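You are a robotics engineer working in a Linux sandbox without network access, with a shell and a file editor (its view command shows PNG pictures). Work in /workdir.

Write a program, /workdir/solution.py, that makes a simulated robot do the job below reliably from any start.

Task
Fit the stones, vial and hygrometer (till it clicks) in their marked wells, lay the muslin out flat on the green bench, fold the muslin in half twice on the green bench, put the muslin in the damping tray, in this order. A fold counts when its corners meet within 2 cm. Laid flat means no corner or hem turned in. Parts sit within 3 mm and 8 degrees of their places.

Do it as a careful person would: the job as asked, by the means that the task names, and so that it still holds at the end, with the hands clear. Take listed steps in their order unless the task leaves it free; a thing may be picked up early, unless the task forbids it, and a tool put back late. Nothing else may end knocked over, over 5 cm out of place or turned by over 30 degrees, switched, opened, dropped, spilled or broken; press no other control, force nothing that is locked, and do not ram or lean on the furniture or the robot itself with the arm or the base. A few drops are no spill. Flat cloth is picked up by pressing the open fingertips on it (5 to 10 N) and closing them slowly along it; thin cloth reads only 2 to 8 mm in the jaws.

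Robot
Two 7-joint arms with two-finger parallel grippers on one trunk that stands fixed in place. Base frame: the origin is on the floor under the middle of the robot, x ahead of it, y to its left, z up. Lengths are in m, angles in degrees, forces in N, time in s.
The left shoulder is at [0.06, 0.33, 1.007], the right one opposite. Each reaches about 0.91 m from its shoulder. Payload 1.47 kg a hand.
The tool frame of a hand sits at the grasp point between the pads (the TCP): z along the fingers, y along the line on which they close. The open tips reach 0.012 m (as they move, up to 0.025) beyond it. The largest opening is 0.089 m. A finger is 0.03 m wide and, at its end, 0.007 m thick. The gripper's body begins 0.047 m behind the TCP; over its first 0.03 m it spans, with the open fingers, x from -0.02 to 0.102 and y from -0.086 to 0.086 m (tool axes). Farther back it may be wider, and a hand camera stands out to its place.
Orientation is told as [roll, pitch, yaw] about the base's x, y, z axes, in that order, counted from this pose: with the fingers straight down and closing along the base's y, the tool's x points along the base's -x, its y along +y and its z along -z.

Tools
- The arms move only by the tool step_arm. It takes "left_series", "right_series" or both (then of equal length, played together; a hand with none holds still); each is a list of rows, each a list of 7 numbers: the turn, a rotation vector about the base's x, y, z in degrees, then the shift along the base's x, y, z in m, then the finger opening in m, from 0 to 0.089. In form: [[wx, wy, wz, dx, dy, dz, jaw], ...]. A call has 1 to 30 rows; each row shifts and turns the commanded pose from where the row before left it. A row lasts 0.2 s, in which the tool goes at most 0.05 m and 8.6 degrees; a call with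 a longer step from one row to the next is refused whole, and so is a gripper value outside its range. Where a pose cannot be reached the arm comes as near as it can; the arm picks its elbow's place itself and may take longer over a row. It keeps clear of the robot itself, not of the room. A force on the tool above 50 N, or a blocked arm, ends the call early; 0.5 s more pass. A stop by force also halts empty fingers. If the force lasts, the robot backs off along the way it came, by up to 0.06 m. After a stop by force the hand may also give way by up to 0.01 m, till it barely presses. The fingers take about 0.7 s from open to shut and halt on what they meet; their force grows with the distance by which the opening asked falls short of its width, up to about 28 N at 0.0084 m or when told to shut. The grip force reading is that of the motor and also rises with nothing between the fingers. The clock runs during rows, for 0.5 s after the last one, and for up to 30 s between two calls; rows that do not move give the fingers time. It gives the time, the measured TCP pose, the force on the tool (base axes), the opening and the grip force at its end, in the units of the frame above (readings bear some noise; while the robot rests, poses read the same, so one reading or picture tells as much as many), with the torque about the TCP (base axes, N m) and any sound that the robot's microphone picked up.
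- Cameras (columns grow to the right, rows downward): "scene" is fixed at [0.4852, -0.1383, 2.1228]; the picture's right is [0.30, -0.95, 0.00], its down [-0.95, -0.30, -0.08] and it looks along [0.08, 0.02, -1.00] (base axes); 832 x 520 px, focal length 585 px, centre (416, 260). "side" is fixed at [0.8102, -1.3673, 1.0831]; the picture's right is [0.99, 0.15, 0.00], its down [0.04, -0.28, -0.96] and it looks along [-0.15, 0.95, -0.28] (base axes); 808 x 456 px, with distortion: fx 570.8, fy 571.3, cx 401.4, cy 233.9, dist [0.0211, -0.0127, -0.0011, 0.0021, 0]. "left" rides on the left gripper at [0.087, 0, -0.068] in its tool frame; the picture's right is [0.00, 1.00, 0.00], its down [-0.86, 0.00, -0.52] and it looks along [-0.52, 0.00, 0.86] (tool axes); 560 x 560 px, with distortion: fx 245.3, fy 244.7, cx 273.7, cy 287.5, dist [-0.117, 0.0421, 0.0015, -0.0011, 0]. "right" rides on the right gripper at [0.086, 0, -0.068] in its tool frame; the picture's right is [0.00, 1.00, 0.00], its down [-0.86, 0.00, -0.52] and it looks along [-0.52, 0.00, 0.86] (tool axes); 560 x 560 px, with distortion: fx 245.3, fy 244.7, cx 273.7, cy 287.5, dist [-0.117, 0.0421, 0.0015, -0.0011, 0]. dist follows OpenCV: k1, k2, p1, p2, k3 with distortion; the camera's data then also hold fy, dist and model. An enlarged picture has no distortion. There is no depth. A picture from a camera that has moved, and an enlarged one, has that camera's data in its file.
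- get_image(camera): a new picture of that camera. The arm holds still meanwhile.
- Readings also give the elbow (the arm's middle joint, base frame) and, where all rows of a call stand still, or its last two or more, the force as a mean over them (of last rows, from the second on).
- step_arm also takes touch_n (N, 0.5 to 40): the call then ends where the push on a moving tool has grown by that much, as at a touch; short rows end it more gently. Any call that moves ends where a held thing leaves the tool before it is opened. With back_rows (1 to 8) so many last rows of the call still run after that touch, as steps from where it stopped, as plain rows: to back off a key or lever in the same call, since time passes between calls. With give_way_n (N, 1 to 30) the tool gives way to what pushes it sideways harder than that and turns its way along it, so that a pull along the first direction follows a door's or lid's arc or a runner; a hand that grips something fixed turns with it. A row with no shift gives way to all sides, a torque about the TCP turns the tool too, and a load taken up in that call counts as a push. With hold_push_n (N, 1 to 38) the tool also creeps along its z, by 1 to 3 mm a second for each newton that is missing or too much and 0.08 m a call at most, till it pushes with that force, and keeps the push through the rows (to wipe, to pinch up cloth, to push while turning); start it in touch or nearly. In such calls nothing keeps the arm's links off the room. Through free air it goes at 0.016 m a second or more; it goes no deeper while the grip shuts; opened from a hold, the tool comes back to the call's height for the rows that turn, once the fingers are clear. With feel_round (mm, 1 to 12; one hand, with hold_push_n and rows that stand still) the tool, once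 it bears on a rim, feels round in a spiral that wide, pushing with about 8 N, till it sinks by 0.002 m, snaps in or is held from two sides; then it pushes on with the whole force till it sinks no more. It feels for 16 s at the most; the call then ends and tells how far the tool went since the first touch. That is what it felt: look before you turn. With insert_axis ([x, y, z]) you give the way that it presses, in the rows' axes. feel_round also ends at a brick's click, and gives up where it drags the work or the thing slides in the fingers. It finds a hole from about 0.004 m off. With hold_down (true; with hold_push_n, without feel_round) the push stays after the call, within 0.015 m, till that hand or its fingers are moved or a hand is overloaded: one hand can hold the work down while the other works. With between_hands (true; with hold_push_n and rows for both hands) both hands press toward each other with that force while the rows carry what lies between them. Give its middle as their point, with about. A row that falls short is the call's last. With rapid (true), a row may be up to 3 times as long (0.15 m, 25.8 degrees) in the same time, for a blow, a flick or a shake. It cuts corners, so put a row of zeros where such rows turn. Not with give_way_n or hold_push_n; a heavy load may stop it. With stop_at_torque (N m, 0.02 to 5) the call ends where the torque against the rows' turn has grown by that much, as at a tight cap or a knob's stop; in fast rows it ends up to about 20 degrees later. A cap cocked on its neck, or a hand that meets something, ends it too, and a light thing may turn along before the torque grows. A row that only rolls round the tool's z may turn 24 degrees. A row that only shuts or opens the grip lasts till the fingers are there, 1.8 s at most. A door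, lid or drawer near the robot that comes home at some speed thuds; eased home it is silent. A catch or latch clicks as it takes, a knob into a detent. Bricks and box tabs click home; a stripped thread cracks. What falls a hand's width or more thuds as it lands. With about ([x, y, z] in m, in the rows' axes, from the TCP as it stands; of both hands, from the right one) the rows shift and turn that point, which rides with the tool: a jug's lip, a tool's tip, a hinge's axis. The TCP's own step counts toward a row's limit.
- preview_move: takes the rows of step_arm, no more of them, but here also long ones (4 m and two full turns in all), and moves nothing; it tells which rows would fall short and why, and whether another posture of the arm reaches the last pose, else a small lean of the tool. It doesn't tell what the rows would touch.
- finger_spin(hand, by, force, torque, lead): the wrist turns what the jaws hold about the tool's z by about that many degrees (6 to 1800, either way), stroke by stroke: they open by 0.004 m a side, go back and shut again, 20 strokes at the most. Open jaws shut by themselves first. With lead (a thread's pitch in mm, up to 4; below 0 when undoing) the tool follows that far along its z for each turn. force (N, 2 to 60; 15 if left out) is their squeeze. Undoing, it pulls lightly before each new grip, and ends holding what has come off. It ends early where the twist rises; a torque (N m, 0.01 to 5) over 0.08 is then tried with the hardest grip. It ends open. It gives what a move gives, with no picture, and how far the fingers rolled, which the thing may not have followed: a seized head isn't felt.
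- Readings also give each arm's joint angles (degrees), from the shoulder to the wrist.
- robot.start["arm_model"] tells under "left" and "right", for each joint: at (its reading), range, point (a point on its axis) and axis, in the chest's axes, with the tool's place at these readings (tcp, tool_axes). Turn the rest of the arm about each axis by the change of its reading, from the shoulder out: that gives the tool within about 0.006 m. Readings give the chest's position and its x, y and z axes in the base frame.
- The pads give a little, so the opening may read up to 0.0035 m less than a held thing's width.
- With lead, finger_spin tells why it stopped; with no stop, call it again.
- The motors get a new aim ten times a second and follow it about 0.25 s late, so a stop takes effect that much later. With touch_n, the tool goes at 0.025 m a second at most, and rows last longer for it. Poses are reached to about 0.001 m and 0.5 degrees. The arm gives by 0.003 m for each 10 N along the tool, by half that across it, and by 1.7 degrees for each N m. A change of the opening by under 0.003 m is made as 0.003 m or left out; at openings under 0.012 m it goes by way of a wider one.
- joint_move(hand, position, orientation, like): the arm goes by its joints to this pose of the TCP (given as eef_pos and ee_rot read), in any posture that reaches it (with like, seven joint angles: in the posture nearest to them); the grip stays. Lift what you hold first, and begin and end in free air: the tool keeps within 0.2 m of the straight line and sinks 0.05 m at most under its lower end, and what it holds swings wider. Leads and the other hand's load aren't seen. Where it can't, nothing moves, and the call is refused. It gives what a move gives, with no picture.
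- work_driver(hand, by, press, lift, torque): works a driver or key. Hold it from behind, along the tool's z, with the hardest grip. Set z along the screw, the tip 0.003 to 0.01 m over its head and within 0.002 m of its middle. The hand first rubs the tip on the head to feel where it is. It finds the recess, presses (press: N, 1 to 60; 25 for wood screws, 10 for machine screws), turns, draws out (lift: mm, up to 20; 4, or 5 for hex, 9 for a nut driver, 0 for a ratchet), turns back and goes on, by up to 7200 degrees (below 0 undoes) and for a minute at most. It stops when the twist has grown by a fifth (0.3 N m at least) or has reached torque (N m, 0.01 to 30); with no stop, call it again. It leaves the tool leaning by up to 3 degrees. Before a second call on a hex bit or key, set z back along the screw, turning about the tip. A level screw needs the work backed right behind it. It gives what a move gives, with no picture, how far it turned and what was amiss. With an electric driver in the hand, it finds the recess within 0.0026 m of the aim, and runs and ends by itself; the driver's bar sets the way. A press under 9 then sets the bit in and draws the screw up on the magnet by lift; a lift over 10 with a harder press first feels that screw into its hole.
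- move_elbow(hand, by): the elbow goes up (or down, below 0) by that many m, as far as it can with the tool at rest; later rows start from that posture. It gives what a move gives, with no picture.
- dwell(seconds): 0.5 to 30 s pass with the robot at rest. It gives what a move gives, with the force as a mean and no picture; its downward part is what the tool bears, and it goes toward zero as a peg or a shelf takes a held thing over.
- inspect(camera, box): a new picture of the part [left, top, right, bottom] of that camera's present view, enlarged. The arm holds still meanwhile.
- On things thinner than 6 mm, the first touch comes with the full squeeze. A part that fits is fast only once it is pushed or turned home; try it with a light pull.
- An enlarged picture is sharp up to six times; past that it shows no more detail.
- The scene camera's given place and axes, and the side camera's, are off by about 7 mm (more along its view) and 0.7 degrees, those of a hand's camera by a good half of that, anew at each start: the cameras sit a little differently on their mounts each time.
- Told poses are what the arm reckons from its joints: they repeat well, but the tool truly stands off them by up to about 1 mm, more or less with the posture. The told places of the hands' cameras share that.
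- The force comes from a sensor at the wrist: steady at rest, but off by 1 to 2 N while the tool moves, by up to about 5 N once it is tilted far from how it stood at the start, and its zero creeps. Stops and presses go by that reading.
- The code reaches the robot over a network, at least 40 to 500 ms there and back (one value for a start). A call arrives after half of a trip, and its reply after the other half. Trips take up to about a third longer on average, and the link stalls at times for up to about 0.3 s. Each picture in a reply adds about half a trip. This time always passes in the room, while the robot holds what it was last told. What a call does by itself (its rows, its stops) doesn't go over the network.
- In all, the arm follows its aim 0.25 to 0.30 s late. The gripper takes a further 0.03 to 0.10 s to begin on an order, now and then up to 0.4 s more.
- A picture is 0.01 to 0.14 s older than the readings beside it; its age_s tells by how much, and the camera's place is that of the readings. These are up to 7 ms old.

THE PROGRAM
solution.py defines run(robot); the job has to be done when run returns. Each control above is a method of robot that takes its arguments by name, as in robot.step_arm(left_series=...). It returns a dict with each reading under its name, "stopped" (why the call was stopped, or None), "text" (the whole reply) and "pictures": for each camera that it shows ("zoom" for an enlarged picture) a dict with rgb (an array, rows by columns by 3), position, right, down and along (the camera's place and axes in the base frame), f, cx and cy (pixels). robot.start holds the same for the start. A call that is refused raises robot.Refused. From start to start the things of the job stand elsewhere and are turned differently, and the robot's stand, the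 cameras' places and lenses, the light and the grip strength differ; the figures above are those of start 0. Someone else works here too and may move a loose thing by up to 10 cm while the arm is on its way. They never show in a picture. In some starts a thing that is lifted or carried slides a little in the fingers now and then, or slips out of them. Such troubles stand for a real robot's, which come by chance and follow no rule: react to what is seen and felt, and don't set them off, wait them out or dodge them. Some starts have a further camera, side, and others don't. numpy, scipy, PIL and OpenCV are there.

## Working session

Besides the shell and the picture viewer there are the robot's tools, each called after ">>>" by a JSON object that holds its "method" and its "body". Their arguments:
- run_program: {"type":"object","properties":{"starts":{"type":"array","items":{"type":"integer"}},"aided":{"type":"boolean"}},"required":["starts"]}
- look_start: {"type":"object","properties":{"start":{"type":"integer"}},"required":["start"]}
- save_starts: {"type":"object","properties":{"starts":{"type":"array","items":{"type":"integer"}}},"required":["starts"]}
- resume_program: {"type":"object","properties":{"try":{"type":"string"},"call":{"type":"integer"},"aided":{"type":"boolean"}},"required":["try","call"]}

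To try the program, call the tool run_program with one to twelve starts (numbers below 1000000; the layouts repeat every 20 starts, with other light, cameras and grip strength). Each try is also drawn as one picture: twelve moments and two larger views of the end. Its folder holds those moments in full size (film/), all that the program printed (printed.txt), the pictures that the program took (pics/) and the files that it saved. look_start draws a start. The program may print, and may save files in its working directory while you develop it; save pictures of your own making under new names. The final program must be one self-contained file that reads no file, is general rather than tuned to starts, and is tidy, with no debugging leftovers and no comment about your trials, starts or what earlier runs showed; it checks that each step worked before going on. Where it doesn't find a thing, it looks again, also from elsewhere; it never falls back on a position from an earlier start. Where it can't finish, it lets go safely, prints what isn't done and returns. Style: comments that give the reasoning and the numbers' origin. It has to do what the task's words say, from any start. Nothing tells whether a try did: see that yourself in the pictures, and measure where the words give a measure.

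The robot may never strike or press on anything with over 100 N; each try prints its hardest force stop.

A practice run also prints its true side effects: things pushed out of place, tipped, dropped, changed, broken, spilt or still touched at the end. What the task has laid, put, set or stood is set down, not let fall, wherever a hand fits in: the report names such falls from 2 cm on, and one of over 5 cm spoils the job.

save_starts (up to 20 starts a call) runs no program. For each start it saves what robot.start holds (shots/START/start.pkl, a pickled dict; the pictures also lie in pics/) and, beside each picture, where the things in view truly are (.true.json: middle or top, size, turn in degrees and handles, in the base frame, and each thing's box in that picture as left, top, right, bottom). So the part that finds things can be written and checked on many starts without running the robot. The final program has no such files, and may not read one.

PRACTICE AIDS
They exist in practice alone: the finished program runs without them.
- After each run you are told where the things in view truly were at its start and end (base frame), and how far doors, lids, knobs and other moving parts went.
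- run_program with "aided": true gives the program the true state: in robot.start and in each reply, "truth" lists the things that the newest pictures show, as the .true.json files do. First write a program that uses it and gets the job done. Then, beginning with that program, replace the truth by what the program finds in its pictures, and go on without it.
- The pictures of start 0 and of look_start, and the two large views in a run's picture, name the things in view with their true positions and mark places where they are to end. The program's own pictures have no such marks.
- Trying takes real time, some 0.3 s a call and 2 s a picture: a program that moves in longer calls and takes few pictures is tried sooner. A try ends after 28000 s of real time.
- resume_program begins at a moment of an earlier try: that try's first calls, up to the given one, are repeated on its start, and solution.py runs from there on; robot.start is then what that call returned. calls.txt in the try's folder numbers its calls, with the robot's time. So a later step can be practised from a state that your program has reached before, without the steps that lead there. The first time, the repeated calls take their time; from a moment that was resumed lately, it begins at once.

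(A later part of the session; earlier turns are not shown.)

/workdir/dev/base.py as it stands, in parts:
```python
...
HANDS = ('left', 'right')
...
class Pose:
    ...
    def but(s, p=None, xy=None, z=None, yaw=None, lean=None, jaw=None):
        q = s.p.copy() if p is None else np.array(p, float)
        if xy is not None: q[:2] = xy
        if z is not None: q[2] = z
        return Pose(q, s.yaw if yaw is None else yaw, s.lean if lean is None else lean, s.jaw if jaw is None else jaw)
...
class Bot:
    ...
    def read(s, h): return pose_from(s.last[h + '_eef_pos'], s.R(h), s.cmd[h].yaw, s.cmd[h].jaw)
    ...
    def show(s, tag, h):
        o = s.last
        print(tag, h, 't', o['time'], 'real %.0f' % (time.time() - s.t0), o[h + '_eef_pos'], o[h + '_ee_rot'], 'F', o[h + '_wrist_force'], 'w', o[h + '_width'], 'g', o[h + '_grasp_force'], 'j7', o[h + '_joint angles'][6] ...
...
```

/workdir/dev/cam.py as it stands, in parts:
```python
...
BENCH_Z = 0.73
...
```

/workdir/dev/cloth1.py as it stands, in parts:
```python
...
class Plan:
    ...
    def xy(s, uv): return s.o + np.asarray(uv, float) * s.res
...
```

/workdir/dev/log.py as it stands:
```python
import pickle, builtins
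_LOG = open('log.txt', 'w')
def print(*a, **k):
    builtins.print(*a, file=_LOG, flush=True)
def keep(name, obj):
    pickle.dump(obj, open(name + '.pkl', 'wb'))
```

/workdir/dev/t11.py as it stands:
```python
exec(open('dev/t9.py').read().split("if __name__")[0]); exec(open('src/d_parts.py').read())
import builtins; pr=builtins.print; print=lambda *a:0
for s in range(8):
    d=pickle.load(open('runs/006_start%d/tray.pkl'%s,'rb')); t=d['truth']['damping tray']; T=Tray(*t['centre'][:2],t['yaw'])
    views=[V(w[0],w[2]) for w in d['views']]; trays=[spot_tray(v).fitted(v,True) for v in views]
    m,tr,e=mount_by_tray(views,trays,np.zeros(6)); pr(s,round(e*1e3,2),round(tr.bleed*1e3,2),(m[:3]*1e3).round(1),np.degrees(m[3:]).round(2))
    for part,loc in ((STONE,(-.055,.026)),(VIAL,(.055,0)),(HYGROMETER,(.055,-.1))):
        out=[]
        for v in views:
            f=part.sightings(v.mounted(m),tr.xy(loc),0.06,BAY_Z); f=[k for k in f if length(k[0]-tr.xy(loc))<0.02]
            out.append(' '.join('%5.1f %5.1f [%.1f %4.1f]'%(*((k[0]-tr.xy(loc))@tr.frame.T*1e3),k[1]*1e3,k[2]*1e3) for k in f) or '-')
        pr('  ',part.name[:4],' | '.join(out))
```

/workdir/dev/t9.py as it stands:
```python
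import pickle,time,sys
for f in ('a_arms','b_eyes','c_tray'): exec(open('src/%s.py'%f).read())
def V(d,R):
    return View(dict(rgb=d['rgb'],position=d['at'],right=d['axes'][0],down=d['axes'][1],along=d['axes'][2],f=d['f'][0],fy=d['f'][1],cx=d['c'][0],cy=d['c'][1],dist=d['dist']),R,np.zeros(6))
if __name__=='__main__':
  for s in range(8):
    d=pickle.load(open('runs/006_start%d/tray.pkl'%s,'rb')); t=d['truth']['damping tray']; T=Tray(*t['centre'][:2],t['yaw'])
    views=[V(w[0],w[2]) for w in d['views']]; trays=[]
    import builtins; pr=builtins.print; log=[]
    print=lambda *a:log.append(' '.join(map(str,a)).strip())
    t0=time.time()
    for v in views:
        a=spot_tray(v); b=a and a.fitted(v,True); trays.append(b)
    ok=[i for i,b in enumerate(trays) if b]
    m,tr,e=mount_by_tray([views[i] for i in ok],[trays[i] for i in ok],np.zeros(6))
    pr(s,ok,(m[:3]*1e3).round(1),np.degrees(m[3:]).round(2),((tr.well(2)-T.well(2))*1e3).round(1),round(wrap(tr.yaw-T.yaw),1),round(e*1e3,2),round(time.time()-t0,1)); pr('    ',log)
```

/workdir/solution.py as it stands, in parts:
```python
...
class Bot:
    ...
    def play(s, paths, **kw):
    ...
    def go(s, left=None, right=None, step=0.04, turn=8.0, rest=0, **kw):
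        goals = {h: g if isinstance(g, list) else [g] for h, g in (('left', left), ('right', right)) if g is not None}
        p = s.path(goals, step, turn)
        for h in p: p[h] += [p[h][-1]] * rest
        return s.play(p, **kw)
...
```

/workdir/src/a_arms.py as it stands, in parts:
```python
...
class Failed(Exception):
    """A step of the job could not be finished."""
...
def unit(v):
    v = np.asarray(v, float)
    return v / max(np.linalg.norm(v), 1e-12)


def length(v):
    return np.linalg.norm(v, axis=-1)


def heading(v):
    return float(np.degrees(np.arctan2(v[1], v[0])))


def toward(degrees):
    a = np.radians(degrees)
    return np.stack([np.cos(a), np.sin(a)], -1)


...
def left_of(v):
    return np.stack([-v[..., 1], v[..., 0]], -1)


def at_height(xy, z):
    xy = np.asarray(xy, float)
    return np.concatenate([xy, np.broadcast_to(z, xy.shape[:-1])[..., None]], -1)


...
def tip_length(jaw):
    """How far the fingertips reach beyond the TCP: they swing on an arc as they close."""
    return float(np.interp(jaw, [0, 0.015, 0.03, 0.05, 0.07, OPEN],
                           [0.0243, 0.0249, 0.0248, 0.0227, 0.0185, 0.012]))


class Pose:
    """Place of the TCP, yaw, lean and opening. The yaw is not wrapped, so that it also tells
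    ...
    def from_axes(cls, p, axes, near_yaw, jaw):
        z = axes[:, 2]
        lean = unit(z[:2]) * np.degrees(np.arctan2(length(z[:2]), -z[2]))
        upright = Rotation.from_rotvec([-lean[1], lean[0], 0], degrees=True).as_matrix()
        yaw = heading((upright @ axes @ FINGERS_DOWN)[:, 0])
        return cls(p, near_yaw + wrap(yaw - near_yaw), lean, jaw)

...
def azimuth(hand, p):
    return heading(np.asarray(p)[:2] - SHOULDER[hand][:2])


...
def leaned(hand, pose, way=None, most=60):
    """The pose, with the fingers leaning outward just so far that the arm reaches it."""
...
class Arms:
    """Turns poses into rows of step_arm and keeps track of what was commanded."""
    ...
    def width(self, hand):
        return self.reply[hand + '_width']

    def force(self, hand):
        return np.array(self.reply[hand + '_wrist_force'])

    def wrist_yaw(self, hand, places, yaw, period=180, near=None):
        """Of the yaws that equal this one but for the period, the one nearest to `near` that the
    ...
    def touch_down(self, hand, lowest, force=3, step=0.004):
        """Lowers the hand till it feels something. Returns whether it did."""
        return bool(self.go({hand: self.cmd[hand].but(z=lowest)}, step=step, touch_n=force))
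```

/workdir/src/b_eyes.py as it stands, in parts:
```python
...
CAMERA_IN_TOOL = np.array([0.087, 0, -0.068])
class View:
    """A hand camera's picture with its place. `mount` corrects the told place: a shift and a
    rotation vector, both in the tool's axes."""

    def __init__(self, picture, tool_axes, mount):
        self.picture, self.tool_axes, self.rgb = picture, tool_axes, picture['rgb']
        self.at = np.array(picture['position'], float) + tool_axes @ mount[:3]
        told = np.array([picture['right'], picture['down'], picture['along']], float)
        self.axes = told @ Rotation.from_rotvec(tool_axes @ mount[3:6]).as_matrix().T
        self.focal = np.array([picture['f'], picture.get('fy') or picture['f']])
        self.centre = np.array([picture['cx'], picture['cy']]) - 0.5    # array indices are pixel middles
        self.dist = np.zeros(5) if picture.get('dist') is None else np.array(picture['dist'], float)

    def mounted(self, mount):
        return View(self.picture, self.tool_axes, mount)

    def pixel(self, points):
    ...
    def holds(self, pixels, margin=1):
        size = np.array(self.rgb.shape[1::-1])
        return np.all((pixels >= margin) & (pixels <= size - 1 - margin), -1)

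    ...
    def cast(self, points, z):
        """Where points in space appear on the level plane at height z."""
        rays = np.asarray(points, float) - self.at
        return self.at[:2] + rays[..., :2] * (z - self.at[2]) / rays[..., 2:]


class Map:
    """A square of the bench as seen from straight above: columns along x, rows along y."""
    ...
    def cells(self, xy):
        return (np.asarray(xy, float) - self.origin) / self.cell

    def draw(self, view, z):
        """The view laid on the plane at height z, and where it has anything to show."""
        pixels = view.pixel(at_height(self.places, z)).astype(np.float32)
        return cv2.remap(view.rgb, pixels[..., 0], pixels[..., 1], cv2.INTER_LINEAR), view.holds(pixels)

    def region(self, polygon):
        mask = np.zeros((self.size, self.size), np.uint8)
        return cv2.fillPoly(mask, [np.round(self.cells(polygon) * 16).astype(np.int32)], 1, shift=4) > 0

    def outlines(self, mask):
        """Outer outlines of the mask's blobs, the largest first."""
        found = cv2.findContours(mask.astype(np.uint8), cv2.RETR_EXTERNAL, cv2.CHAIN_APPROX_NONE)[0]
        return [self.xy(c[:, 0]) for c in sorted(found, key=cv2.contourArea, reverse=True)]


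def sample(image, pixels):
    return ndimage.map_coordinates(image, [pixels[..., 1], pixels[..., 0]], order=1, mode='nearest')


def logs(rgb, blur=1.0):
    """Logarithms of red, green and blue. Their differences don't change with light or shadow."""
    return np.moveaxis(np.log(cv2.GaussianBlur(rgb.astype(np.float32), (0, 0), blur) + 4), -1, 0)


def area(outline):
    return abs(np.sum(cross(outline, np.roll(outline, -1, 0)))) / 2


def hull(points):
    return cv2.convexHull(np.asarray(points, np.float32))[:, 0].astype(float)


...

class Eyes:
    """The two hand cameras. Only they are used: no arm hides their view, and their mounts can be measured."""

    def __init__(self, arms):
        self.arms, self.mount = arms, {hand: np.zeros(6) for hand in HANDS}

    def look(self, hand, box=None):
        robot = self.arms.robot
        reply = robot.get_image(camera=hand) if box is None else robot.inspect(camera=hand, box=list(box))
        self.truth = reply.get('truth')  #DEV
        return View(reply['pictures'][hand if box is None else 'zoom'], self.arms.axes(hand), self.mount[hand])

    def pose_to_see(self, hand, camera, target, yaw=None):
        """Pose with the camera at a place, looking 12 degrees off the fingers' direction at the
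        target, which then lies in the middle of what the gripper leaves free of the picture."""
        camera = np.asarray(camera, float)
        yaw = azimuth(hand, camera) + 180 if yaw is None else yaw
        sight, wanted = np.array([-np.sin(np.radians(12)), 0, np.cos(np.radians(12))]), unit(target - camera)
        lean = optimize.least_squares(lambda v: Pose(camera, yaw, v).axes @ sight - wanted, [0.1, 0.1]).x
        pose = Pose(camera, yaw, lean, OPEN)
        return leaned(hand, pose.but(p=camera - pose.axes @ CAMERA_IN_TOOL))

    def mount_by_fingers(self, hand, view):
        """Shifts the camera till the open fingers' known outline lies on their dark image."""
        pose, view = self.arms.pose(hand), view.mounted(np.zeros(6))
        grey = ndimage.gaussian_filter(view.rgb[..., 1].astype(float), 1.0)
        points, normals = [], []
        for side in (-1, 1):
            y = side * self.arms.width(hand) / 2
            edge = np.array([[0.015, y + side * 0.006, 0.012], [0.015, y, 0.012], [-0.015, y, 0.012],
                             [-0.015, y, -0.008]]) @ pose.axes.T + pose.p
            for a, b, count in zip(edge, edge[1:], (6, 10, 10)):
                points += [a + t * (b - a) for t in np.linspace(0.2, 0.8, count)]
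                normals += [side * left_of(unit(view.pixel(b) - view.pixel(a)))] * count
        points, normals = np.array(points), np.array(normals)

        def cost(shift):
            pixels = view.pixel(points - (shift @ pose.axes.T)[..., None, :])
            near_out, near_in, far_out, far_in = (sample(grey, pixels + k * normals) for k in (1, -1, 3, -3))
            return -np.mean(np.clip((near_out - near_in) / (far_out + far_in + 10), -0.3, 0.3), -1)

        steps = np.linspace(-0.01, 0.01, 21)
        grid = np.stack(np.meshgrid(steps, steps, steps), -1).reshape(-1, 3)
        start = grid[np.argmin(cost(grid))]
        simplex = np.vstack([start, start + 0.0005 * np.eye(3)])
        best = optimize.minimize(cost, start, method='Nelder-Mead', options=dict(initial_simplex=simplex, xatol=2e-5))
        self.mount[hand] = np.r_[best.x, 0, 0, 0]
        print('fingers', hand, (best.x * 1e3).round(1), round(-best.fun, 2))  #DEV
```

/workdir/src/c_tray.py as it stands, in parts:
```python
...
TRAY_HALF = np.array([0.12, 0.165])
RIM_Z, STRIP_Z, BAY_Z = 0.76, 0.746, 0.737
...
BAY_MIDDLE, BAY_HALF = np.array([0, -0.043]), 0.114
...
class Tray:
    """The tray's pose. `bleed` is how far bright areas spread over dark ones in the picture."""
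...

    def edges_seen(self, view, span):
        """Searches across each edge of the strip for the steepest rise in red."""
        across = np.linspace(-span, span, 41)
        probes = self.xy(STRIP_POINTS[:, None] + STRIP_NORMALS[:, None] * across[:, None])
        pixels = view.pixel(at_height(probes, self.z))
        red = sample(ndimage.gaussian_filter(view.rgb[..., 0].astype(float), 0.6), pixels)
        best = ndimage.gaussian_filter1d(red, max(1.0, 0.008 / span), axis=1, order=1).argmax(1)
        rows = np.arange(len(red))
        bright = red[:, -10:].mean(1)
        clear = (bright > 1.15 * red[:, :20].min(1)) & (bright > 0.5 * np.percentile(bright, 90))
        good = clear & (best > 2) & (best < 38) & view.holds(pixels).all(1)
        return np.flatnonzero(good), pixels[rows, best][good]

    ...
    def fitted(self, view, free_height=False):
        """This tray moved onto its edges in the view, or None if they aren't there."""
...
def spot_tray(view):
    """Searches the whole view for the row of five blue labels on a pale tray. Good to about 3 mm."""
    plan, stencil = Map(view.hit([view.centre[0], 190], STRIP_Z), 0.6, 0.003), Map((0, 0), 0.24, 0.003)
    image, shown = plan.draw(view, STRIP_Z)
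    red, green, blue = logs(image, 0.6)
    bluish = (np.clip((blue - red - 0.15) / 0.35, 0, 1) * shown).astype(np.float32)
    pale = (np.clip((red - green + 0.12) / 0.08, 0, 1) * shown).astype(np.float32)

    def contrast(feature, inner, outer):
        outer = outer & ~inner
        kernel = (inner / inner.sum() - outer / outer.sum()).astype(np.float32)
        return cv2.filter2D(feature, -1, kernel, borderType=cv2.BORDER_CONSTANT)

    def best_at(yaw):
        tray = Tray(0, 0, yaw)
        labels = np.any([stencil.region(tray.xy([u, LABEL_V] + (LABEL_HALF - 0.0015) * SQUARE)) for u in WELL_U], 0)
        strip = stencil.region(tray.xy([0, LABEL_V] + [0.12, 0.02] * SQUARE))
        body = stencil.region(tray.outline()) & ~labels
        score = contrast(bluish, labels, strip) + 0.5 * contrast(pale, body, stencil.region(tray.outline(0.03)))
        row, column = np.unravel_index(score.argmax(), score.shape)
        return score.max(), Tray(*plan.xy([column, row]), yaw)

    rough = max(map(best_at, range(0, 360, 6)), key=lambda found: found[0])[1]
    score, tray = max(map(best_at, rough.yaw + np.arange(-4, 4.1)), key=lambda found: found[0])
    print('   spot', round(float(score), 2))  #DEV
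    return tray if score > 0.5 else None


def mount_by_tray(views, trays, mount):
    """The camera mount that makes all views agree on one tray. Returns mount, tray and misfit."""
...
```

View /workdir/v/a.png

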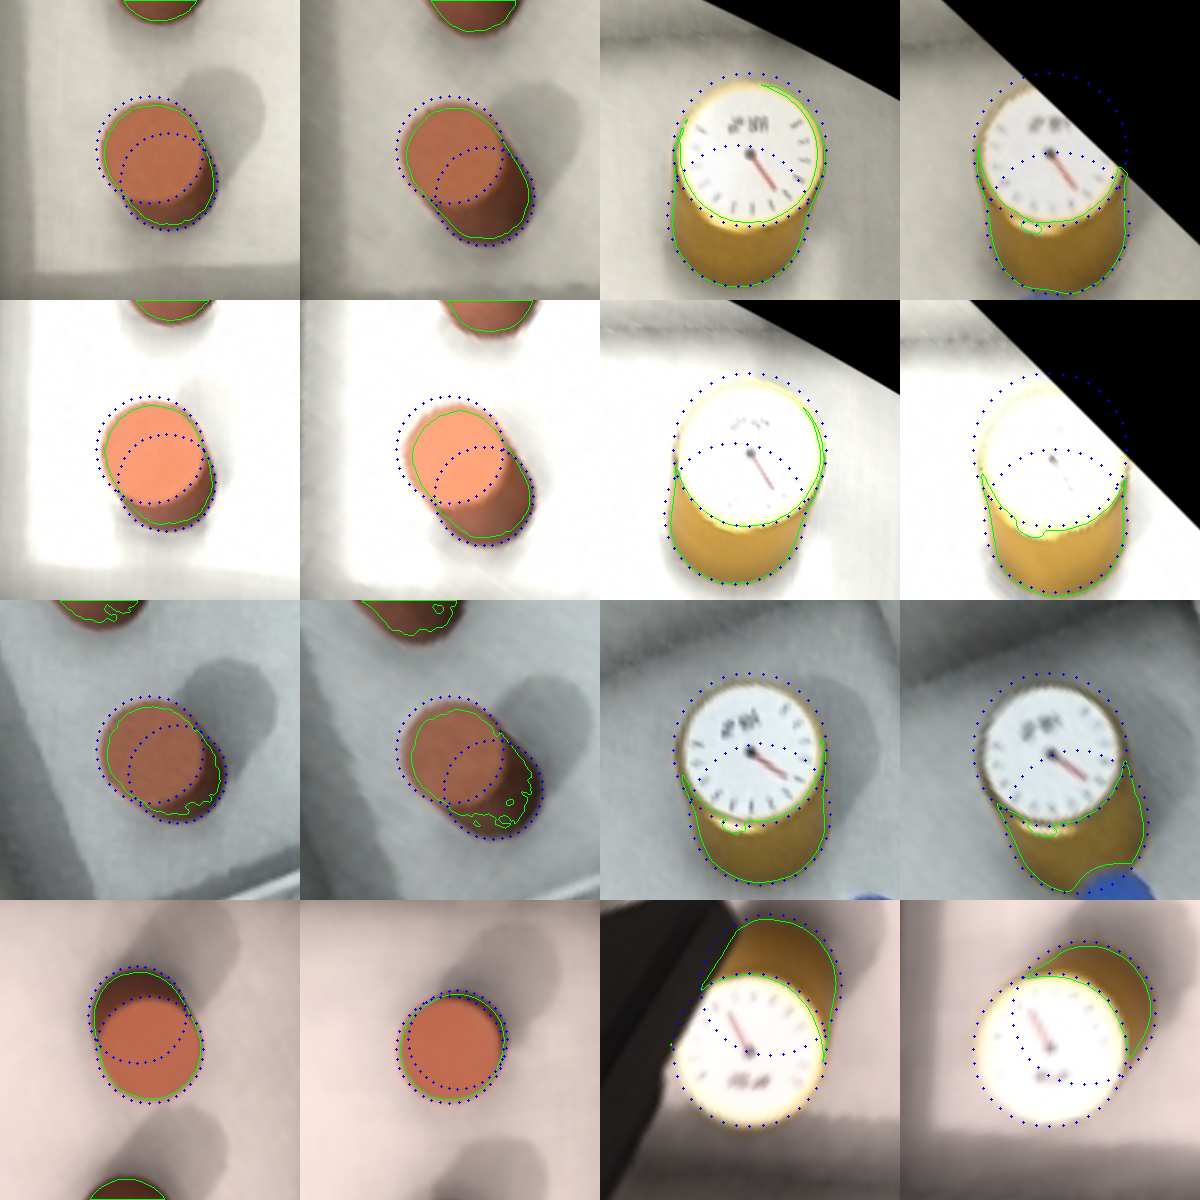

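```bash
cd /workdir; cat > dev/t13.py <<'E'
exec(open('dev/t9.py').read().split("if __name__")[0])
import builtins; pr=builtins.print; print=lambda *a:0
for s in range(8):
    d=pickle.load(open('runs/006_start%d/tray.pkl'%s,'rb')); t=d['truth']['damping tray']; T=Tray(*t['centre'][:2],t['yaw'])
    v=V(d['views'][0][0],d['views'][0][2]); r,g,b=logs(v.rgb,1.5)
    k=(r-g<-0.08)&(g-b>0.03)&(g>np.log(50)); 
    def at(loc,z):
        p=v.pixel(at_height(T.xy(loc),z)).astype(int); return np.array([(r-g)[p[1],p[0]],(g-b)[p[1],p[0]]]), int(np.exp(g[p[1],p[0]]))
    B=np.array([np.median((r-g)[k]),np.median((g-b)[k])])
    pr(s,'bench',B.round(2),int(np.exp(np.median(g[k]))),*[(n,(at(l,z)[0]-B).round(2).tolist(),at(l,z)[1]) for n,l,z in (('strip',(0.01,0.155),STRIP_Z),('bay',(0,0),BAY_Z),('stone',(-.055,.026),.761),('cap',(.055,0),.811))])
for s in range(20):
    d=pickle.load(open('shots/%d/start.pkl'%s,'rb')); o=[]
    for h in HANDS:
        r,g,b=logs(d['pictures'][h]['rgb'],1.5); k=(r-g<-0.08)&(g-b>0.03)&(g>np.log(50))
        o+=[round(float(np.median((r-g)[k])),2),round(float(np.median((g-b)[k])),2),int(np.exp(np.median(g[k]))),round(k.mean(),2)]
    pr(s,*o)
E
python3 dev/t13.py
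```

```text
0 bench [-0.19  0.18] 106 ('strip', [0.20000000298023224, -0.12999999523162842], 233) ('bay', [0.20000000298023224, -0.12999999523162842], 236) ('stone', [0.6700000166893005, 0.15000000596046448], 113) ('cap', [-0.029999999329447746, -0.5699999928474426], 114)
1 bench [-0.2   0.13] 163 ('strip', [0.20000000298023224, -0.12999999523162842], 258) ('bay', [0.20000000298023224, -0.12999999523162842], 258) ('stone', [0.6600000262260437, 0.14000000059604645], 160) ('cap', [-0.009999999776482582, -0.5199999809265137], 174)
2 bench [-0.2   0.11] 116 ('strip', [0.20000000298023224, -0.10000000149011612], 209) ('bay', [0.20000000298023224, -0.10999999940395355], 213) ('stone', [0.6700000166893005, 0.15000000596046448], 108) ('cap', [-0.0, -0.5199999809265137], 123)
3 bench [-0.25  0.1 ] 96 ('strip', [0.2199999988079071, -0.10000000149011612], 212) ('bay', [0.20000000298023224, -0.10000000149011612], 206) ('stone', [0.6800000071525574, 0.15000000596046448], 102) ('cap', [-0.14000000059604645, -0.6299999952316284], 111)
4 bench [-0.22  0.16] 135 ('strip', [0.20000000298023224, -0.12999999523162842], 252) ('bay', [0.1899999976158142, -0.12999999523162842], 256) ('stone', [0.6700000166893005, 0.15000000596046448], 125) ('cap', [-0.019999999552965164, -0.5400000214576721], 131)
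5 bench [-0.12  0.13] 112 ('strip', [0.20000000298023224, -0.10999999940395355], 218) ('bay', [0.20999999344348907, -0.10999999940395355], 224) ('stone', [0.6800000071525574, 0.15000000596046448], 110) ('cap', [0.07999999821186066, -0.41999998688697815], 161)
6 bench [-0.19  0.18] 97 ('strip', [0.20999999344348907, -0.10000000149011612], 163) ('bay', [0.20999999344348907, -0.10000000149011612], 146) ('stone', [0.7099999785423279, 0.17000000178813934], 69) ('cap', [-0.2199999988079071, -0.7099999785423279], 91)
7 bench [-0.21  0.08] 114 ('strip', [0.20000000298023224, -0.10000000149011612], 221) ('bay', [0.20000000298023224, -0.10000000149011612], 223) ('stone', [0.6700000166893005, 0.1599999964237213], 112) ('cap', [-0.05000000074505806, -0.550000011920929], 131)
0 -0.21 0.18 130 0.35 -0.2 0.19 108 0.17
1 -0.19 0.14 158 0.61 -0.2 0.13 179 0.49
2 -0.12 0.16 139 0.57 -0.2 0.11 104 0.44
3 -0.24 0.11 134 0.46 -0.26 0.1 97 0.45
4 -0.17 0.2 166 0.4 -0.22 0.16 121 0.45
5 -0.21 0.11 139 0.47 -0.11 0.14 101 0.38
6 -0.2 0.17 121 0.38 -0.19 0.18 108 0.48
7 -0.16 0.12 141 0.6 -0.22 0.09 105 0.46
8 -0.15 0.14 127 0.55 -0.16 0.19 104 0.2
9 -0.19 0.13 166 0.52 -0.13 0.18 141 0.42
10 -0.22 0.16 133 0.53 -0.22 0.14 143 0.41
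11 -0.17 0.13 146 0.61 -0.18 0.14 114 0.4
12 -0.16 0.2 157 0.54 -0.23 0.15 112 0.48
13 -0.14 0.17 120 0.44 -0.25 0.12 107 0.51
14 -0.18 0.12 148 0.6 -0.14 0.15 148 0.46
15 -0.18 0.14 154 0.56 -0.2 0.15 126 0.49
16 -0.19 0.12 146 0.52 -0.28 0.06 106 0.41
17 -0.24 0.09 155 0.45 -0.25 0.1 132 0.37
18 -0.25 0.08 155 0.45 -0.17 0.11 136 0.43
19 -0.16 0.13 151 0.6 -0.14 0.15 145 0.47
```

```bash
cd /workdir; python3 - <<'E'
s=open('src/b_eyes.py').read()
s=s.replace('''    """A hand camera's picture with its place. `mount` corrects the told place: a shift and a
    rotation vector, both in the tool's axes."""

    def __init__(self, picture, tool_axes, mount):
        self.picture, self.tool_axes, self.rgb = picture, tool_axes, picture['rgb']
''','''    """A hand camera's picture with its place. `mount` corrects the told place: a shift and a
    rotation vector, both in the tool's axes. `white` is the bench's tint in this camera."""

    def __init__(self, picture, tool, mount, white):
        self.picture, self.tool, self.white, self.rgb = picture, tool, white, picture['rgb']
        tool_axes = tool.axes
''')
s=s.replace("return View(self.picture, self.tool_axes, mount)","return View(self.picture, self.tool, mount, self.white)")
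s=s.replace('''    def draw(self, view, z):
        """The view laid on the plane at height z, and where it has anything to show."""
        pixels = view.pixel(at_height(self.places, z)).astype(np.float32)
        return cv2.remap(view.rgb, pixels[..., 0], pixels[..., 1], cv2.INTER_LINEAR), view.holds(pixels)
''','''    def draw(self, view, z):
        """The view laid on the plane at height z, and where it has anything to show."""
        pixels = view.pixel(at_height(self.places, z)).astype(np.float32)
        return cv2.remap(view.rgb, pixels[..., 0], pixels[..., 1], cv2.INTER_LINEAR), view.holds(pixels)

    def tints(self, view, z, blur=1.0):
        """How much warmer and yellower than the bench each place looks, and where that can be
        told: inside the picture, and not on the black fingers."""
        image, shown = self.draw(view, z)
        warm, yellow, light = tints(image, blur)
        return warm - view.white[0], yellow - view.white[1], shown & (light > view.white[2] - 1.0)
''')
s=s.replace('''def logs(rgb, blur=1.0):
    """Logarithms of red, green and blue. Their differences don't change with light or shadow."""
    return np.moveaxis(np.log(cv2.GaussianBlur(rgb.astype(np.float32), (0, 0), blur) + 4), -1, 0)
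''','''def tints(rgb, blur):
    """Logarithms of red over green, of green over blue, and of the brightest of the three. The
    two ratios stay the same in light and shadow; a colour cast only adds a constant to them."""
    red, green, blue = np.moveaxis(np.log(cv2.GaussianBlur(rgb.astype(np.float32), (0, 0), blur) + 4), -1, 0)
    return red - green, green - blue, np.maximum(np.maximum(red, green), blue)
''')
i=s.index("class Eyes:")
s=s[:i]+'''class Eyes:
    """The two hand cameras. Only they are used: no arm hides their view, and their mounts can be measured."""

    def __init__(self, arms):
        self.arms, self.mount, self.white = arms, {hand: np.zeros(6) for hand in HANDS}, {}

    def look(self, hand, box=None):
        robot = self.arms.robot
        reply = robot.get_image(camera=hand) if box is None else robot.inspect(camera=hand, box=list(box))
        self.truth = reply.get('truth')  #DEV
        picture = reply['pictures'][hand if box is None else 'zoom']
        if hand not in self.white:
            # Under any colour cast the bench is the one large thing with green above red and blue.
            warm, yellow, light = tints(picture['rgb'], 1.5)
            green = (warm < -0.07) & (yellow > 0.02) & (light > np.log(50))
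            if green.mean() < 0.03:
                raise Failed('the green bench is not in view')
            self.white[hand] = [np.median(values[green]) for values in (warm, yellow, light)]
        return View(picture, self.arms.pose(hand), self.mount[hand], self.white[hand])

    def pose_to_see(self, hand, camera, target, yaw=None):
        """Pose with the camera at a place, looking 12 degrees off the fingers' direction at the
        target, which then lies in the middle of what the gripper leaves free of the picture."""
        camera = np.asarray(camera, float)
        yaw = azimuth(hand, camera) + 180 if yaw is None else yaw
        sight, wanted = np.array([-np.sin(np.radians(12)), 0, np.cos(np.radians(12))]), unit(target - camera)
        lean = optimize.least_squares(lambda v: Pose(camera, yaw, v).axes @ sight - wanted, [0.1, 0.1]).x
        pose = Pose(camera, yaw, lean, OPEN)
        return leaned(hand, pose.but(p=camera - pose.axes @ CAMERA_IN_TOOL))

    def mount_by_fingers(self, hand, views):
        """Shifts the camera till the fully open fingers' known outline lies on their dark image."""
        view = views[0].mounted(np.zeros(6))
        axes = view.tool.axes
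        grey = ndimage.gaussian_filter(np.mean([v.rgb[..., 1] for v in views], 0), 1.0)
        points, normals = [], []
        for side in (-1, 1):
            y = side * self.arms.width(hand) / 2
            edge = view.tool.p + np.array([[0.015, y + side * 0.006, 0.012], [0.015, y, 0.012],
                                           [-0.015, y, 0.012], [-0.015, y, -0.008]]) @ axes.T
            for a, b, count in zip(edge, edge[1:], (6, 10, 10)):
                points += [a + t * (b - a) for t in np.linspace(0.2, 0.8, count)]
                normals += [side * left_of(unit(view.pixel(b) - view.pixel(a)))] * count
        points, normals = np.array(points), np.array(normals)

        def cost(shift):
            pixels = view.pixel(points - (shift @ axes.T)[..., None, :])
            near_out, near_in, far_out, far_in = (sample(grey, pixels + k * normals) for k in (1, -1, 3, -3))
            return -np.mean(np.clip((near_out - near_in) / (far_out + far_in + 10), -0.3, 0.3), -1)

        steps = np.linspace(-0.012, 0.012, 25)
        grid = np.stack(np.meshgrid(steps, steps, steps), -1).reshape(-1, 3)
        start = grid[np.argmin(cost(grid))]
        simplex = np.vstack([start, start + 0.0005 * np.eye(3)])
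        best = optimize.minimize(cost, start, method='Nelder-Mead', options=dict(initial_simplex=simplex, xatol=2e-5))
        self.mount[hand] = np.r_[best.x, 0, 0, 0]
        print('fingers', hand, (best.x * 1e3).round(1), round(-best.fun, 2))  #DEV
'''
open('src/b_eyes.py','w').write(s)
s=open('src/c_tray.py').read()
s=s.replace('''    image, shown = plan.draw(view, STRIP_Z)
    red, green, blue = logs(image, 0.6)
    bluish = (np.clip((blue - red - 0.15) / 0.35, 0, 1) * shown).astype(np.float32)
    pale = (np.clip((red - green + 0.12) / 0.08, 0, 1) * shown).astype(np.float32)
''','''    warm, yellow, shown = plan.tints(view, STRIP_Z, 0.6)
    # Against the bench the tray's tints are +0.20 and -0.11, the labels' about -0.05 and -0.55.
    bluish = (np.clip((-yellow - warm - 0.05) / 0.35, 0, 1) * shown).astype(np.float32)
    pale = (np.clip((warm - 0.06) / 0.08, 0, 1) * shown).astype(np.float32)
''')
s=s.replace('''    def edges_seen(''','''    def floor_at(self, xy):
        """Height of what a part stands on there."""
        u, v = self.frame @ (xy - self.centre)
        if abs(u) > TRAY_HALF[0] or abs(v) > TRAY_HALF[1]:
            return BENCH_Z
        return BAY_Z if v < BAY_MIDDLE[1] + BAY_HALF else STRIP_Z

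    def edges_seen(''')
open('src/c_tray.py','w').write(s)
E
cat > src/d_parts.py <<'E'


# ---------------------------------------------------------------- stones, vial and hygrometer

WELL_FLOOR_Z = 0.734


class Part:
    """A round part. It is found by a coloured cylinder: the stone itself, the vial's cap, the
    hygrometer's brass case. `band` is that cylinder's radius and its lower and upper height.
    The fingertips go down to `grip` above its foot."""

    def __init__(self, name, diameter, height, grip, band, colour, arc=180):
        self.name, self.diameter, self.height, self.grip = name, diameter, height, grip
        self.band, self.colour, self.arc = band, colour, arc

    def sightings(self, view, centre, half, floor):
        """Each blob of the part's colour as (place, misfit), taken to stand upright on the floor."""
        radius, low, high = self.band
        plan = Map(centre, half, max(0.0004, half / 300))
        warm, yellow, shown = plan.tints(view, floor + high)
        coloured = (self.colour(warm, yellow) & shown).astype(np.uint8)
        shrink = (view.at[2] - floor - high) / (view.at[2] - floor - low)
        found = []
        for outline in plan.outlines(cv2.morphologyEx(coloured, cv2.MORPH_CLOSE, np.ones((5, 5), np.uint8))):
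            if not 0.3 < area(hull(outline)) / (np.pi * radius ** 2) < 4:
                continue
            ways = toward(heading(view.at[:2] - outline.mean(0)) + np.linspace(-self.arc, self.arc, 37))
            reach = (outline @ ways.T).max(0)

            def misfit(x):
                foot = view.cast([*x[:2], floor + low], floor + high)
                return np.maximum(ways @ x[:2] + radius, ways @ foot + radius * shrink) + x[2] - reach

            fit = optimize.least_squares(misfit, [*outline.mean(0), 0], loss='soft_l1', f_scale=0.0005, x_scale=1e-3)
            found.append((fit.x[:2], np.percentile(abs(fit.fun), 80) + max(abs(fit.x[2]) - 0.001, 0), fit.x[2]))
        return found


# The colour limits lie halfway between the tray's tints and the part's. The hygrometer's thin far
# rim fades in bright light, so only the half of its outline that faces the camera is used.
STONE = Part('stone', 0.032, 0.024, 0.014, (0.016, 0, 0.024), lambda w, y: (w > 0.42) & (w > y + 0.2))
VIAL = Part('vial', 0.026, 0.074, 0.034, (0.009, 0.06, 0.074), lambda w, y: y < -0.3)
HYGROMETER = Part('hygrometer', 0.046, 0.022, 0.014, (0.023, 0, 0.022),
                  lambda w, y: (y > 0.25) & (w > 0.2) & (w < y + 0.2), arc=90)
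E
cat > dev/t9.py <<'E'
import pickle,time,sys
for f in ('a_arms','b_eyes','c_tray','d_parts'): exec(open('src/%s.py'%f).read())
def white(rgb):
    warm,yellow,light=tints(rgb,1.5); green=(warm<-0.07)&(yellow>0.02)&(light>np.log(50))
    return [np.median(v[green]) for v in (warm,yellow,light)]
def V(d,R,wh=None):
    return View(dict(rgb=d['rgb'],position=d['at'],right=d['axes'][0],down=d['axes'][1],along=d['axes'][2],f=d['f'][0],fy=d['f'][1],cx=d['c'][0],cy=d['c'][1],dist=d['dist']),Pose.from_axes([0,0,0],R,0,0),np.zeros(6),wh or white(d['rgb']))
E
sed -i "s/; exec(open('src\/d_parts.py').read())//" dev/t11.py; python3 dev/t11.py
```

```text
0 0.23 0.06 [-0.8 -0.1 -1.1] [-0.07  0.18 -0.21]
   ston   0.5   0.4 [0.4 -0.9] |   0.0   2.7 [2.6 -1.9] |   0.5   0.3 [0.3 -0.7] |   0.3   0.6 [0.7 -1.2] |   0.0   0.1 [0.2 -0.3] |   0.4   0.6 [0.3 -0.9]
   vial  -0.3   1.1 [0.1  0.7] | - |  -0.2   1.0 [0.1  0.8] |  -0.2   1.2 [0.2  0.8] |  -0.8   0.3 [0.2  0.9] |  -0.3   1.4 [0.1  0.8]
   hygr  -0.2   1.5 [1.0 -1.7] | - |   0.1   1.2 [0.9 -1.7] |  -0.2   1.0 [0.9 -1.6] |  -1.1   1.2 [1.8 -2.5] |  -0.2   1.3 [1.0 -1.8]
1 0.46 0.28 [ 1.5  2.5 -1.4] [ 0.94  0.29 -1.3 ]
   ston   0.6   0.4 [0.3 -1.0] |   0.6   1.0 [0.3 -0.9] |  -0.1  -0.1 [0.2 -0.8] |   1.3   1.1 [1.0 -1.4] |  -0.7  -0.6 [0.1 -0.4] |   0.2   1.0 [0.4 -1.1]
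   vial   0.0   0.8 [0.2  0.5] | - |  -0.4   0.5 [0.1  0.5] |   0.9   1.3 [0.2  0.4] |  -1.0  -0.7 [0.2  0.6] |  -0.6   1.7 [0.2  0.4]
   hygr  -0.0   1.8 [1.3 -2.1] | - |   0.1   0.3 [1.3 -2.1] |   0.5   3.4 [1.4 -2.2] |  -1.3  -0.9 [1.8 -2.3] |  -0.7   1.2 [1.2 -2.0]
2 0.22 0.12 [ 0.7  1.2 -1. ] [ 0.27 -0.06 -0.41]
   ston   0.1   0.1 [0.4 -1.0] |   0.2   0.2 [0.4 -1.1] |   0.0   0.3 [0.3 -1.0] |   0.0  -0.0 [0.3 -0.7] |   0.1   0.1 [1.0 -1.5] |   0.1   0.7 [0.4 -1.0]
   vial  -0.4   0.9 [0.2  0.5] |  -0.4   1.5 [0.2  0.4] |  -0.3   1.1 [0.2  0.5] |   0.1   0.6 [0.2  0.6] |   0.3   0.6 [0.3  0.9] | -
   hygr - |  -0.4   1.1 [1.3 -2.1] |  -0.7   2.1 [1.7 -2.5] |  -0.8   0.9 [2.8 -3.6] |   0.2   1.7 [2.6 -3.4] | -
3 0.23 0.04 [ 0.5  0.5 -0.5] [-0.   -0.27 -0.25]
   ston   0.1   0.3 [0.3 -0.9] |   0.4   0.6 [0.4 -0.8] |   0.2   0.6 [0.3 -0.7] |   0.1   0.5 [0.9 -1.3] |   0.2   0.1 [0.2 -0.2] |   0.3   0.4 [0.3 -0.9]
   vial  -0.3   1.0 [0.1  0.7] | - |  -0.4   1.0 [0.1  0.7] |  -0.2   1.4 [0.3  0.6] |  -0.2   0.0 [0.1  0.8] | -
   hygr  -0.2   1.1 [1.2 -2.0] | - |  -0.1   2.3 [1.5 -2.3] |  -0.3   0.7 [1.8 -2.1] |   0.3   0.8 [2.9 -2.9] |  -3.5   4.0 [5.6 -5.4]
4 0.22 0.1 [-0.3 -1.7 -1.2] [-0.22  0.34 -0.23]
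   ston  -0.1  -0.1 [0.4 -1.0] |   0.4   4.5 [5.2 -3.2] |   0.5   0.4 [0.3 -0.9] |   0.3   0.3 [0.8 -1.4] |  -0.1   0.3 [0.2 -0.4] |   0.2   0.8 [0.3 -1.0]
   vial  -0.5   0.5 [0.1  0.6] | - |  -0.2   0.9 [0.1  0.6] |  -0.0   0.9 [0.4  0.9] |  -0.6   0.4 [0.1  0.8] |  -0.8   1.3 [0.1  0.7]
   hygr  -0.5   0.4 [1.3 -2.1] | - |  -0.3   2.5 [1.5 -2.3] |  -0.1   0.6 [1.6 -2.0] |  -1.2   1.5 [2.6 -3.2] |  -0.3   1.6 [1.4 -2.2]
5 0.29 0.08 [2.4 0.7 1.5] [ 0.23 -0.77 -0.02]
   ston  -0.2  -0.0 [0.3 -0.9] |   0.5   0.2 [0.3 -1.0] |   0.2   0.4 [0.3 -0.9] |   0.1   0.0 [0.2 -0.6] |   0.2   0.4 [0.5 -1.2] |   0.6   1.3 [0.3 -0.9]
   vial  -0.2   0.6 [0.5  0.5] |   0.1   2.2 [0.2  0.3] |  -0.4   1.4 [0.1  0.4] |   0.3   0.6 [0.3  0.7] |  -0.0   0.7 [0.3  1.0] | -
   hygr  -0.7   1.2 [2.4 -2.9] |  -0.5   2.3 [1.6 -2.2] |  -0.9   3.6 [1.7 -2.5] |  -1.3   2.1 [2.9 -3.7] |   0.3   1.4 [2.1 -2.9] | -
6 0.19 0.05 [-0.9  1.  -1.2] [-0.39  0.14  0.98]
   ston   0.0  -0.0 [0.2 -0.9] |   0.4   0.4 [0.3 -0.9] |   0.2   0.1 [0.3 -0.8] |  -0.0   0.3 [0.7 -1.3] |   0.2  -0.0 [0.3 -0.8] |   0.3   0.5 [0.3 -0.7]
   vial  -0.3   0.6 [0.2  0.8] |  -2.5   4.8 [3.4 -1.9] |  -3.7   6.3 [5.9 -3.5] |  -0.6   0.9 [0.3  0.9] |   0.1   0.5 [0.3  0.7] |  -0.3   1.0 [0.2  0.7]
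   hygr  -0.1   0.9 [1.5 -2.3] | - | - |  -0.2   0.9 [1.5 -2.3] |   0.7   1.9 [3.0 -3.6] | -
7 0.26 0.08 [ 1.4 -0.2 -0.5] [-0.57 -0.4   0.51]
   ston   0.3   0.3 [0.3 -0.9] |   0.3   0.7 [0.3 -1.0] |   0.1  -0.1 [0.4 -1.0] |  -0.1  -0.1 [0.2 -0.3] |  -0.1   0.5 [0.8 -1.3] |   0.3   0.7 [0.3 -0.8]
   vial  -0.4   0.9 [0.2  0.4] |   2.1   1.4 [1.4 -0.7] |  -0.2   0.8 [0.2  0.5] |  -0.2   0.1 [0.2  0.6] |  -0.6   0.9 [0.5  0.7] | -
   hygr  -0.1   1.6 [1.7 -2.5] | - |  -0.2   0.4 [1.2 -1.9] |  -1.2   1.0 [2.8 -3.4] |  -0.4   0.2 [2.4 -2.5] | -
```

```bash
cd /workdir; sed -i 's/(0.016, 0, 0.024)/(0.0155, 0, 0.024)/; s/(0.009, 0.06, 0.074)/(0.0095, 0.06, 0.074)/; s/(0.023, 0, 0.022)/(0.0215, 0, 0.022)/' src/d_parts.py
cat > src/e_bench.py <<'E'


# ---------------------------------------------------------------- the workplace

class Workplace:
    """What all steps share: the arms, the cameras, and where the bench and the tray are."""

    def __init__(self, robot):
        self.arms = Arms(robot)
        self.eyes = Eyes(self.arms)
        self.bench = self.tray = None

    def survey(self):
        """Each camera looks down on its half of the bench from three places."""
        arms, eyes = self.arms, self.eyes
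        views = {hand: [eyes.look(hand)] for hand in HANDS}
        arms.go({hand: arms.cmd[hand].but(xy=SHOULDER[hand][:2] + [0.38, 0], z=1.1, jaw=OPEN) for hand in HANDS})
        for x, y, turn in ((0.42, 0.36, 110), (0.58, 0.33, 180)):
            goals = {}
            for hand, side in zip(HANDS, (1, -1)):
                target = np.array([x, side * y, BENCH_Z])
                goals[hand] = eyes.pose_to_see(hand, target + [0, 0, 0.55], target, 180 + side * (turn - 180))
            arms.go(goals)
            for hand in HANDS:
                views[hand].append(eyes.look(hand))
        plan = Map((0.65, -0.15), 0.9, 0.004)
        green = np.zeros((plan.size, plan.size), bool)
        for hand in HANDS:
            eyes.mount_by_fingers(hand, views[hand])
            views[hand] = [view.mounted(eyes.mount[hand]) for view in views[hand]]
            for view in views[hand]:
                warm, yellow, shown = plan.tints(view, BENCH_Z)
                green |= shown & (abs(warm) < 0.09) & (abs(yellow) < 0.12)
        green = cv2.morphologyEx(green.astype(np.uint8), cv2.MORPH_OPEN, np.ones((7, 7), np.uint8))
        self.bench = hull(plan.outlines(green)[0])
        cv2.imwrite('bench.png', np.hstack([cv2.polylines(plan.draw(v, BENCH_Z)[0], [plan.cells(self.bench).astype(np.int32)], True, (255, 0, 0)) for h in HANDS for v in views[h][1:]])[..., ::-1])  #DEV
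        self.tray = next(filter(None, map(spot_tray, views['right'][::-1] + views['left'][::-1])), None)
        if self.tray is None:
            raise Failed('the tray was not found')

    def view_from(self, hand, camera, target, yaw=None):
        """Takes the camera there, well above everything on the bench, and looks."""
        pose, now = self.eyes.pose_to_see(hand, camera, target, yaw), self.arms.cmd[hand]
        self.arms.go({hand: [now.but(z=max(now.z, min(pose.z, 0.88))), pose]})
        return self.eyes.look(hand)

    def see_tray(self):
        """Looks at the tray from above, from higher up if it has gone. Returns the view."""
        for height, aside in ((0.3, 0), (0.5, 0), (0.5, 0.2), (0.5, -0.2)):
            target = np.array([*self.tray.xy([0, 0.02]) + [0, aside], STRIP_Z])
            view = self.view_from('right', target + [0, 0, height], target, self.arms.wrist_yaw('right', target, self.tray.yaw + 90))
            tray = self.tray.fitted(view)
            if tray is None:
                tray = spot_tray(view)
                tray = tray and tray.fitted(view)
            if tray:
                self.tray = tray
                return view
        raise Failed('the tray was not found')

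    def calibrate(self):
        """The wells leave half a millimetre of play, so the right camera's mount is measured on
        the strip: from several heights, sides and yaws, which tell its shifts from its tilts."""
        hand = 'right'
        for _ in range(3):
            views, trays = [], []
            middle = np.array([*self.tray.xy([0, 0.12]), STRIP_Z])
            yaw = self.arms.wrist_yaw(hand, middle, self.tray.yaw)
            spin = 1 if yaw - azimuth(hand, middle) < 180 else -1
            for u, v, height, turn in ((0, 0, 0.32, 150), (0, 0, 0.2, 90), (0.08, 0.03, 0.2, 0), (-0.08, 0.03, 0.2, 0)):
                target = middle + [*np.array([u, v]) @ self.tray.frame, 0]
                view = self.view_from(hand, target + [0, 0, height], target, yaw + spin * turn)
                tray = spot_tray(view)
                tray = tray and tray.fitted(view, free_height=True)
                if tray:
                    views.append(view)
                    trays.append(tray)
            if len(views) >= 3:
                mount, tray, misfit = mount_by_tray(views, trays, self.eyes.mount[hand])
                print('mount', len(views), (mount[:3] * 1e3).round(1), np.degrees(mount[3:]).round(2), round(misfit * 1e3, 2), tray.centre.round(4), round(tray.yaw, 1))  #DEV
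                if misfit < 0.0008:
                    self.eyes.mount[hand], self.tray = mount, tray
                    return
            self.see_tray()
        raise Failed('the wells could not be measured')
E
cat > src/f_fit.py <<'E'


class Fitter:
    """Puts the parts in their wells with the right hand. The fingers close across the row of
    wells, where no neighbour is in their way."""

    CLEAR = 0.032       # a carried part's foot passes this far above the bay: 9 mm over the rim

    def __init__(self, place):
        self.place, self.arms, self.eyes, self.done = place, place.arms, place.eyes, []

    def move(self, goals, **options):
        return self.arms.go({'right': goals}, **options)

    def tell(self, tag, part):  #DEV
        self.arms.robot.get_image(camera='right'); T = self.eyes.truth or []  #DEV
        p = self.arms.pose('right'); T = [t for t in T if part.name in t['name']]  #DEV
        t = min(T, key=lambda t: length(np.array(t['centre'][:2]) - p.xy)) if T else {}  #DEV
        print(tag, 't', self.arms.reply['time'], p.p, 'w', self.arms.width('right'), 'F', self.arms.force('right'), [t.get(k) for k in ('centre', 'tilt', 'yaw', 'foot_top_z')])  #DEV

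    def loose(self, part):
        """The nearest such part that isn't in a well yet, as seen from above the tray."""
        view = self.place.see_tray()
        tray = self.place.tray
        found = []
        for xy, misfit, bias in part.sightings(view, tray.centre, 0.3, BAY_Z):
            u, v = tray.frame @ (xy - tray.centre)
            print('   seen', part.name, np.round([u, v], 4), round(misfit * 1e3, 1), round(bias * 1e3, 1))  #DEV
            if misfit < 0.004 and abs(u) < BAY_HALF and abs(v - BAY_MIDDLE[1]) < BAY_HALF:
                found.append((-v, xy))
        return min(found, key=lambda f: f[0])[1] if found else None

    def pick(self, part, xy, well):
        arms, tray = self.arms, self.place.tray
        floor, jaw = tray.floor_at(xy), part.diameter + 0.018
        yaw = arms.wrist_yaw('right', [xy, tray.well(well)], tray.yaw)
        hover = Pose([*xy, floor + part.height + 0.015 + tip_length(jaw)], yaw, jaw=OPEN)
        self.move([hover.but(z=0.88), hover.but(z=max(hover.z, 0.83))])
        seen = part.sightings(self.eyes.look('right'), xy, 0.05, floor)
        print('   near', [(((s[0] - xy) * 1e3).round(1), round(s[1] * 1e3, 1), round(s[2] * 1e3, 1)) for s in seen])  #DEV
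        seen = [s for s in seen if s[1] < 0.003 and length(s[0] - xy) < 0.015]
        if not seen:
            return None
        hover = hover.but(xy=seen[0][0], jaw=jaw)
        grip = hover.but(z=floor + part.grip + tip_length(part.diameter))
        self.move(hover)
        if self.move(grip, step=0.005, touch_n=4):
            self.move(hover)
            return None
        self.move(grip.but(jaw=part.diameter + 0.004))
        self.move(grip.but(jaw=part.diameter - 0.012), rest=1)
        self.tell('gripped', part)  #DEV
        return grip.z - floor

    def insert(self, part, well, above_foot):
        arms = self.arms
        pose = arms.cmd['right'].but(z=BAY_Z + self.CLEAR + above_foot)
        self.move(pose, step=0.02)
        self.move(pose.but(xy=self.place.tray.well(well)), step=0.03)
        self.tell('over', part)  #DEV
        tray = self.place.tray.fitted(self.eyes.look('right'))
        if tray:
            print('   well moved', ((tray.well(well) - self.place.tray.well(well)) * 1e3).round(1))  #DEV
            self.place.tray = tray
        pose = pose.but(xy=self.place.tray.well(well), z=STRIP_Z + 0.004 + above_foot)
        self.move(pose, step=0.02)
        arms.touch_down('right', BENCH_Z + above_foot, force=4, step=0.002)
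        foot = arms.pose('right').z - above_foot
        self.tell('touch %.4f' % foot, part)  #DEV
        if foot > STRIP_Z - 0.004:
            arms.play({'right': [arms.cmd['right']] * 5}, hold_push_n=8, feel_round=3)
            print(arms.reply['text'][:400])  #DEV
            self.tell('felt %.4f' % (arms.pose('right').z - above_foot), part)  #DEV
        if part is HYGROMETER:
            for push in (10, 20, 30):
                arms.heard = ''
                arms.play({'right': [arms.cmd['right']] * 8}, hold_push_n=push)
                self.tell('push %d %.4f %s' % (push, arms.pose('right').z - above_foot, 'click' in arms.heard), part)  #DEV
                if 'click' in arms.heard:
                    print(arms.reply['text'])  #DEV
                    break
        pose = arms.pose('right').but(jaw=part.diameter + 0.012)
        self.move(pose, rest=2)
        self.move(pose.but(z=WELL_FLOOR_Z + part.height + 0.035), step=0.02)
        self.move(arms.cmd['right'].but(jaw=0.0), rest=2)
        arms.touch_down('right', WELL_FLOOR_Z + part.height + 0.018, force=4, step=0.002)
        self.tell('top %.4f' % (arms.pose('right').z - tip_length(0)), part)  #DEV
        self.move(arms.cmd['right'].but(z=0.87))

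    def run(self):
        for well, part in enumerate((STONE, STONE, STONE, VIAL, HYGROMETER)):
            for _ in range(3):
                xy = self.loose(part)
                above_foot = xy is not None and self.pick(part, xy, well)
                if above_foot:
                    self.insert(part, well, above_foot)
                    break
E
cat > dev/run.py <<'E'


def run(robot):
    place = Workplace(robot)
    place.survey()
    place.calibrate()
    Fitter(place).run()
    place.see_tray()
E
cat dev/log.py src/[a-f]_*.py dev/run.py > solution.py; python3 -c "import ast;ast.parse(open('solution.py').read())"
```

```text
(no output)
```

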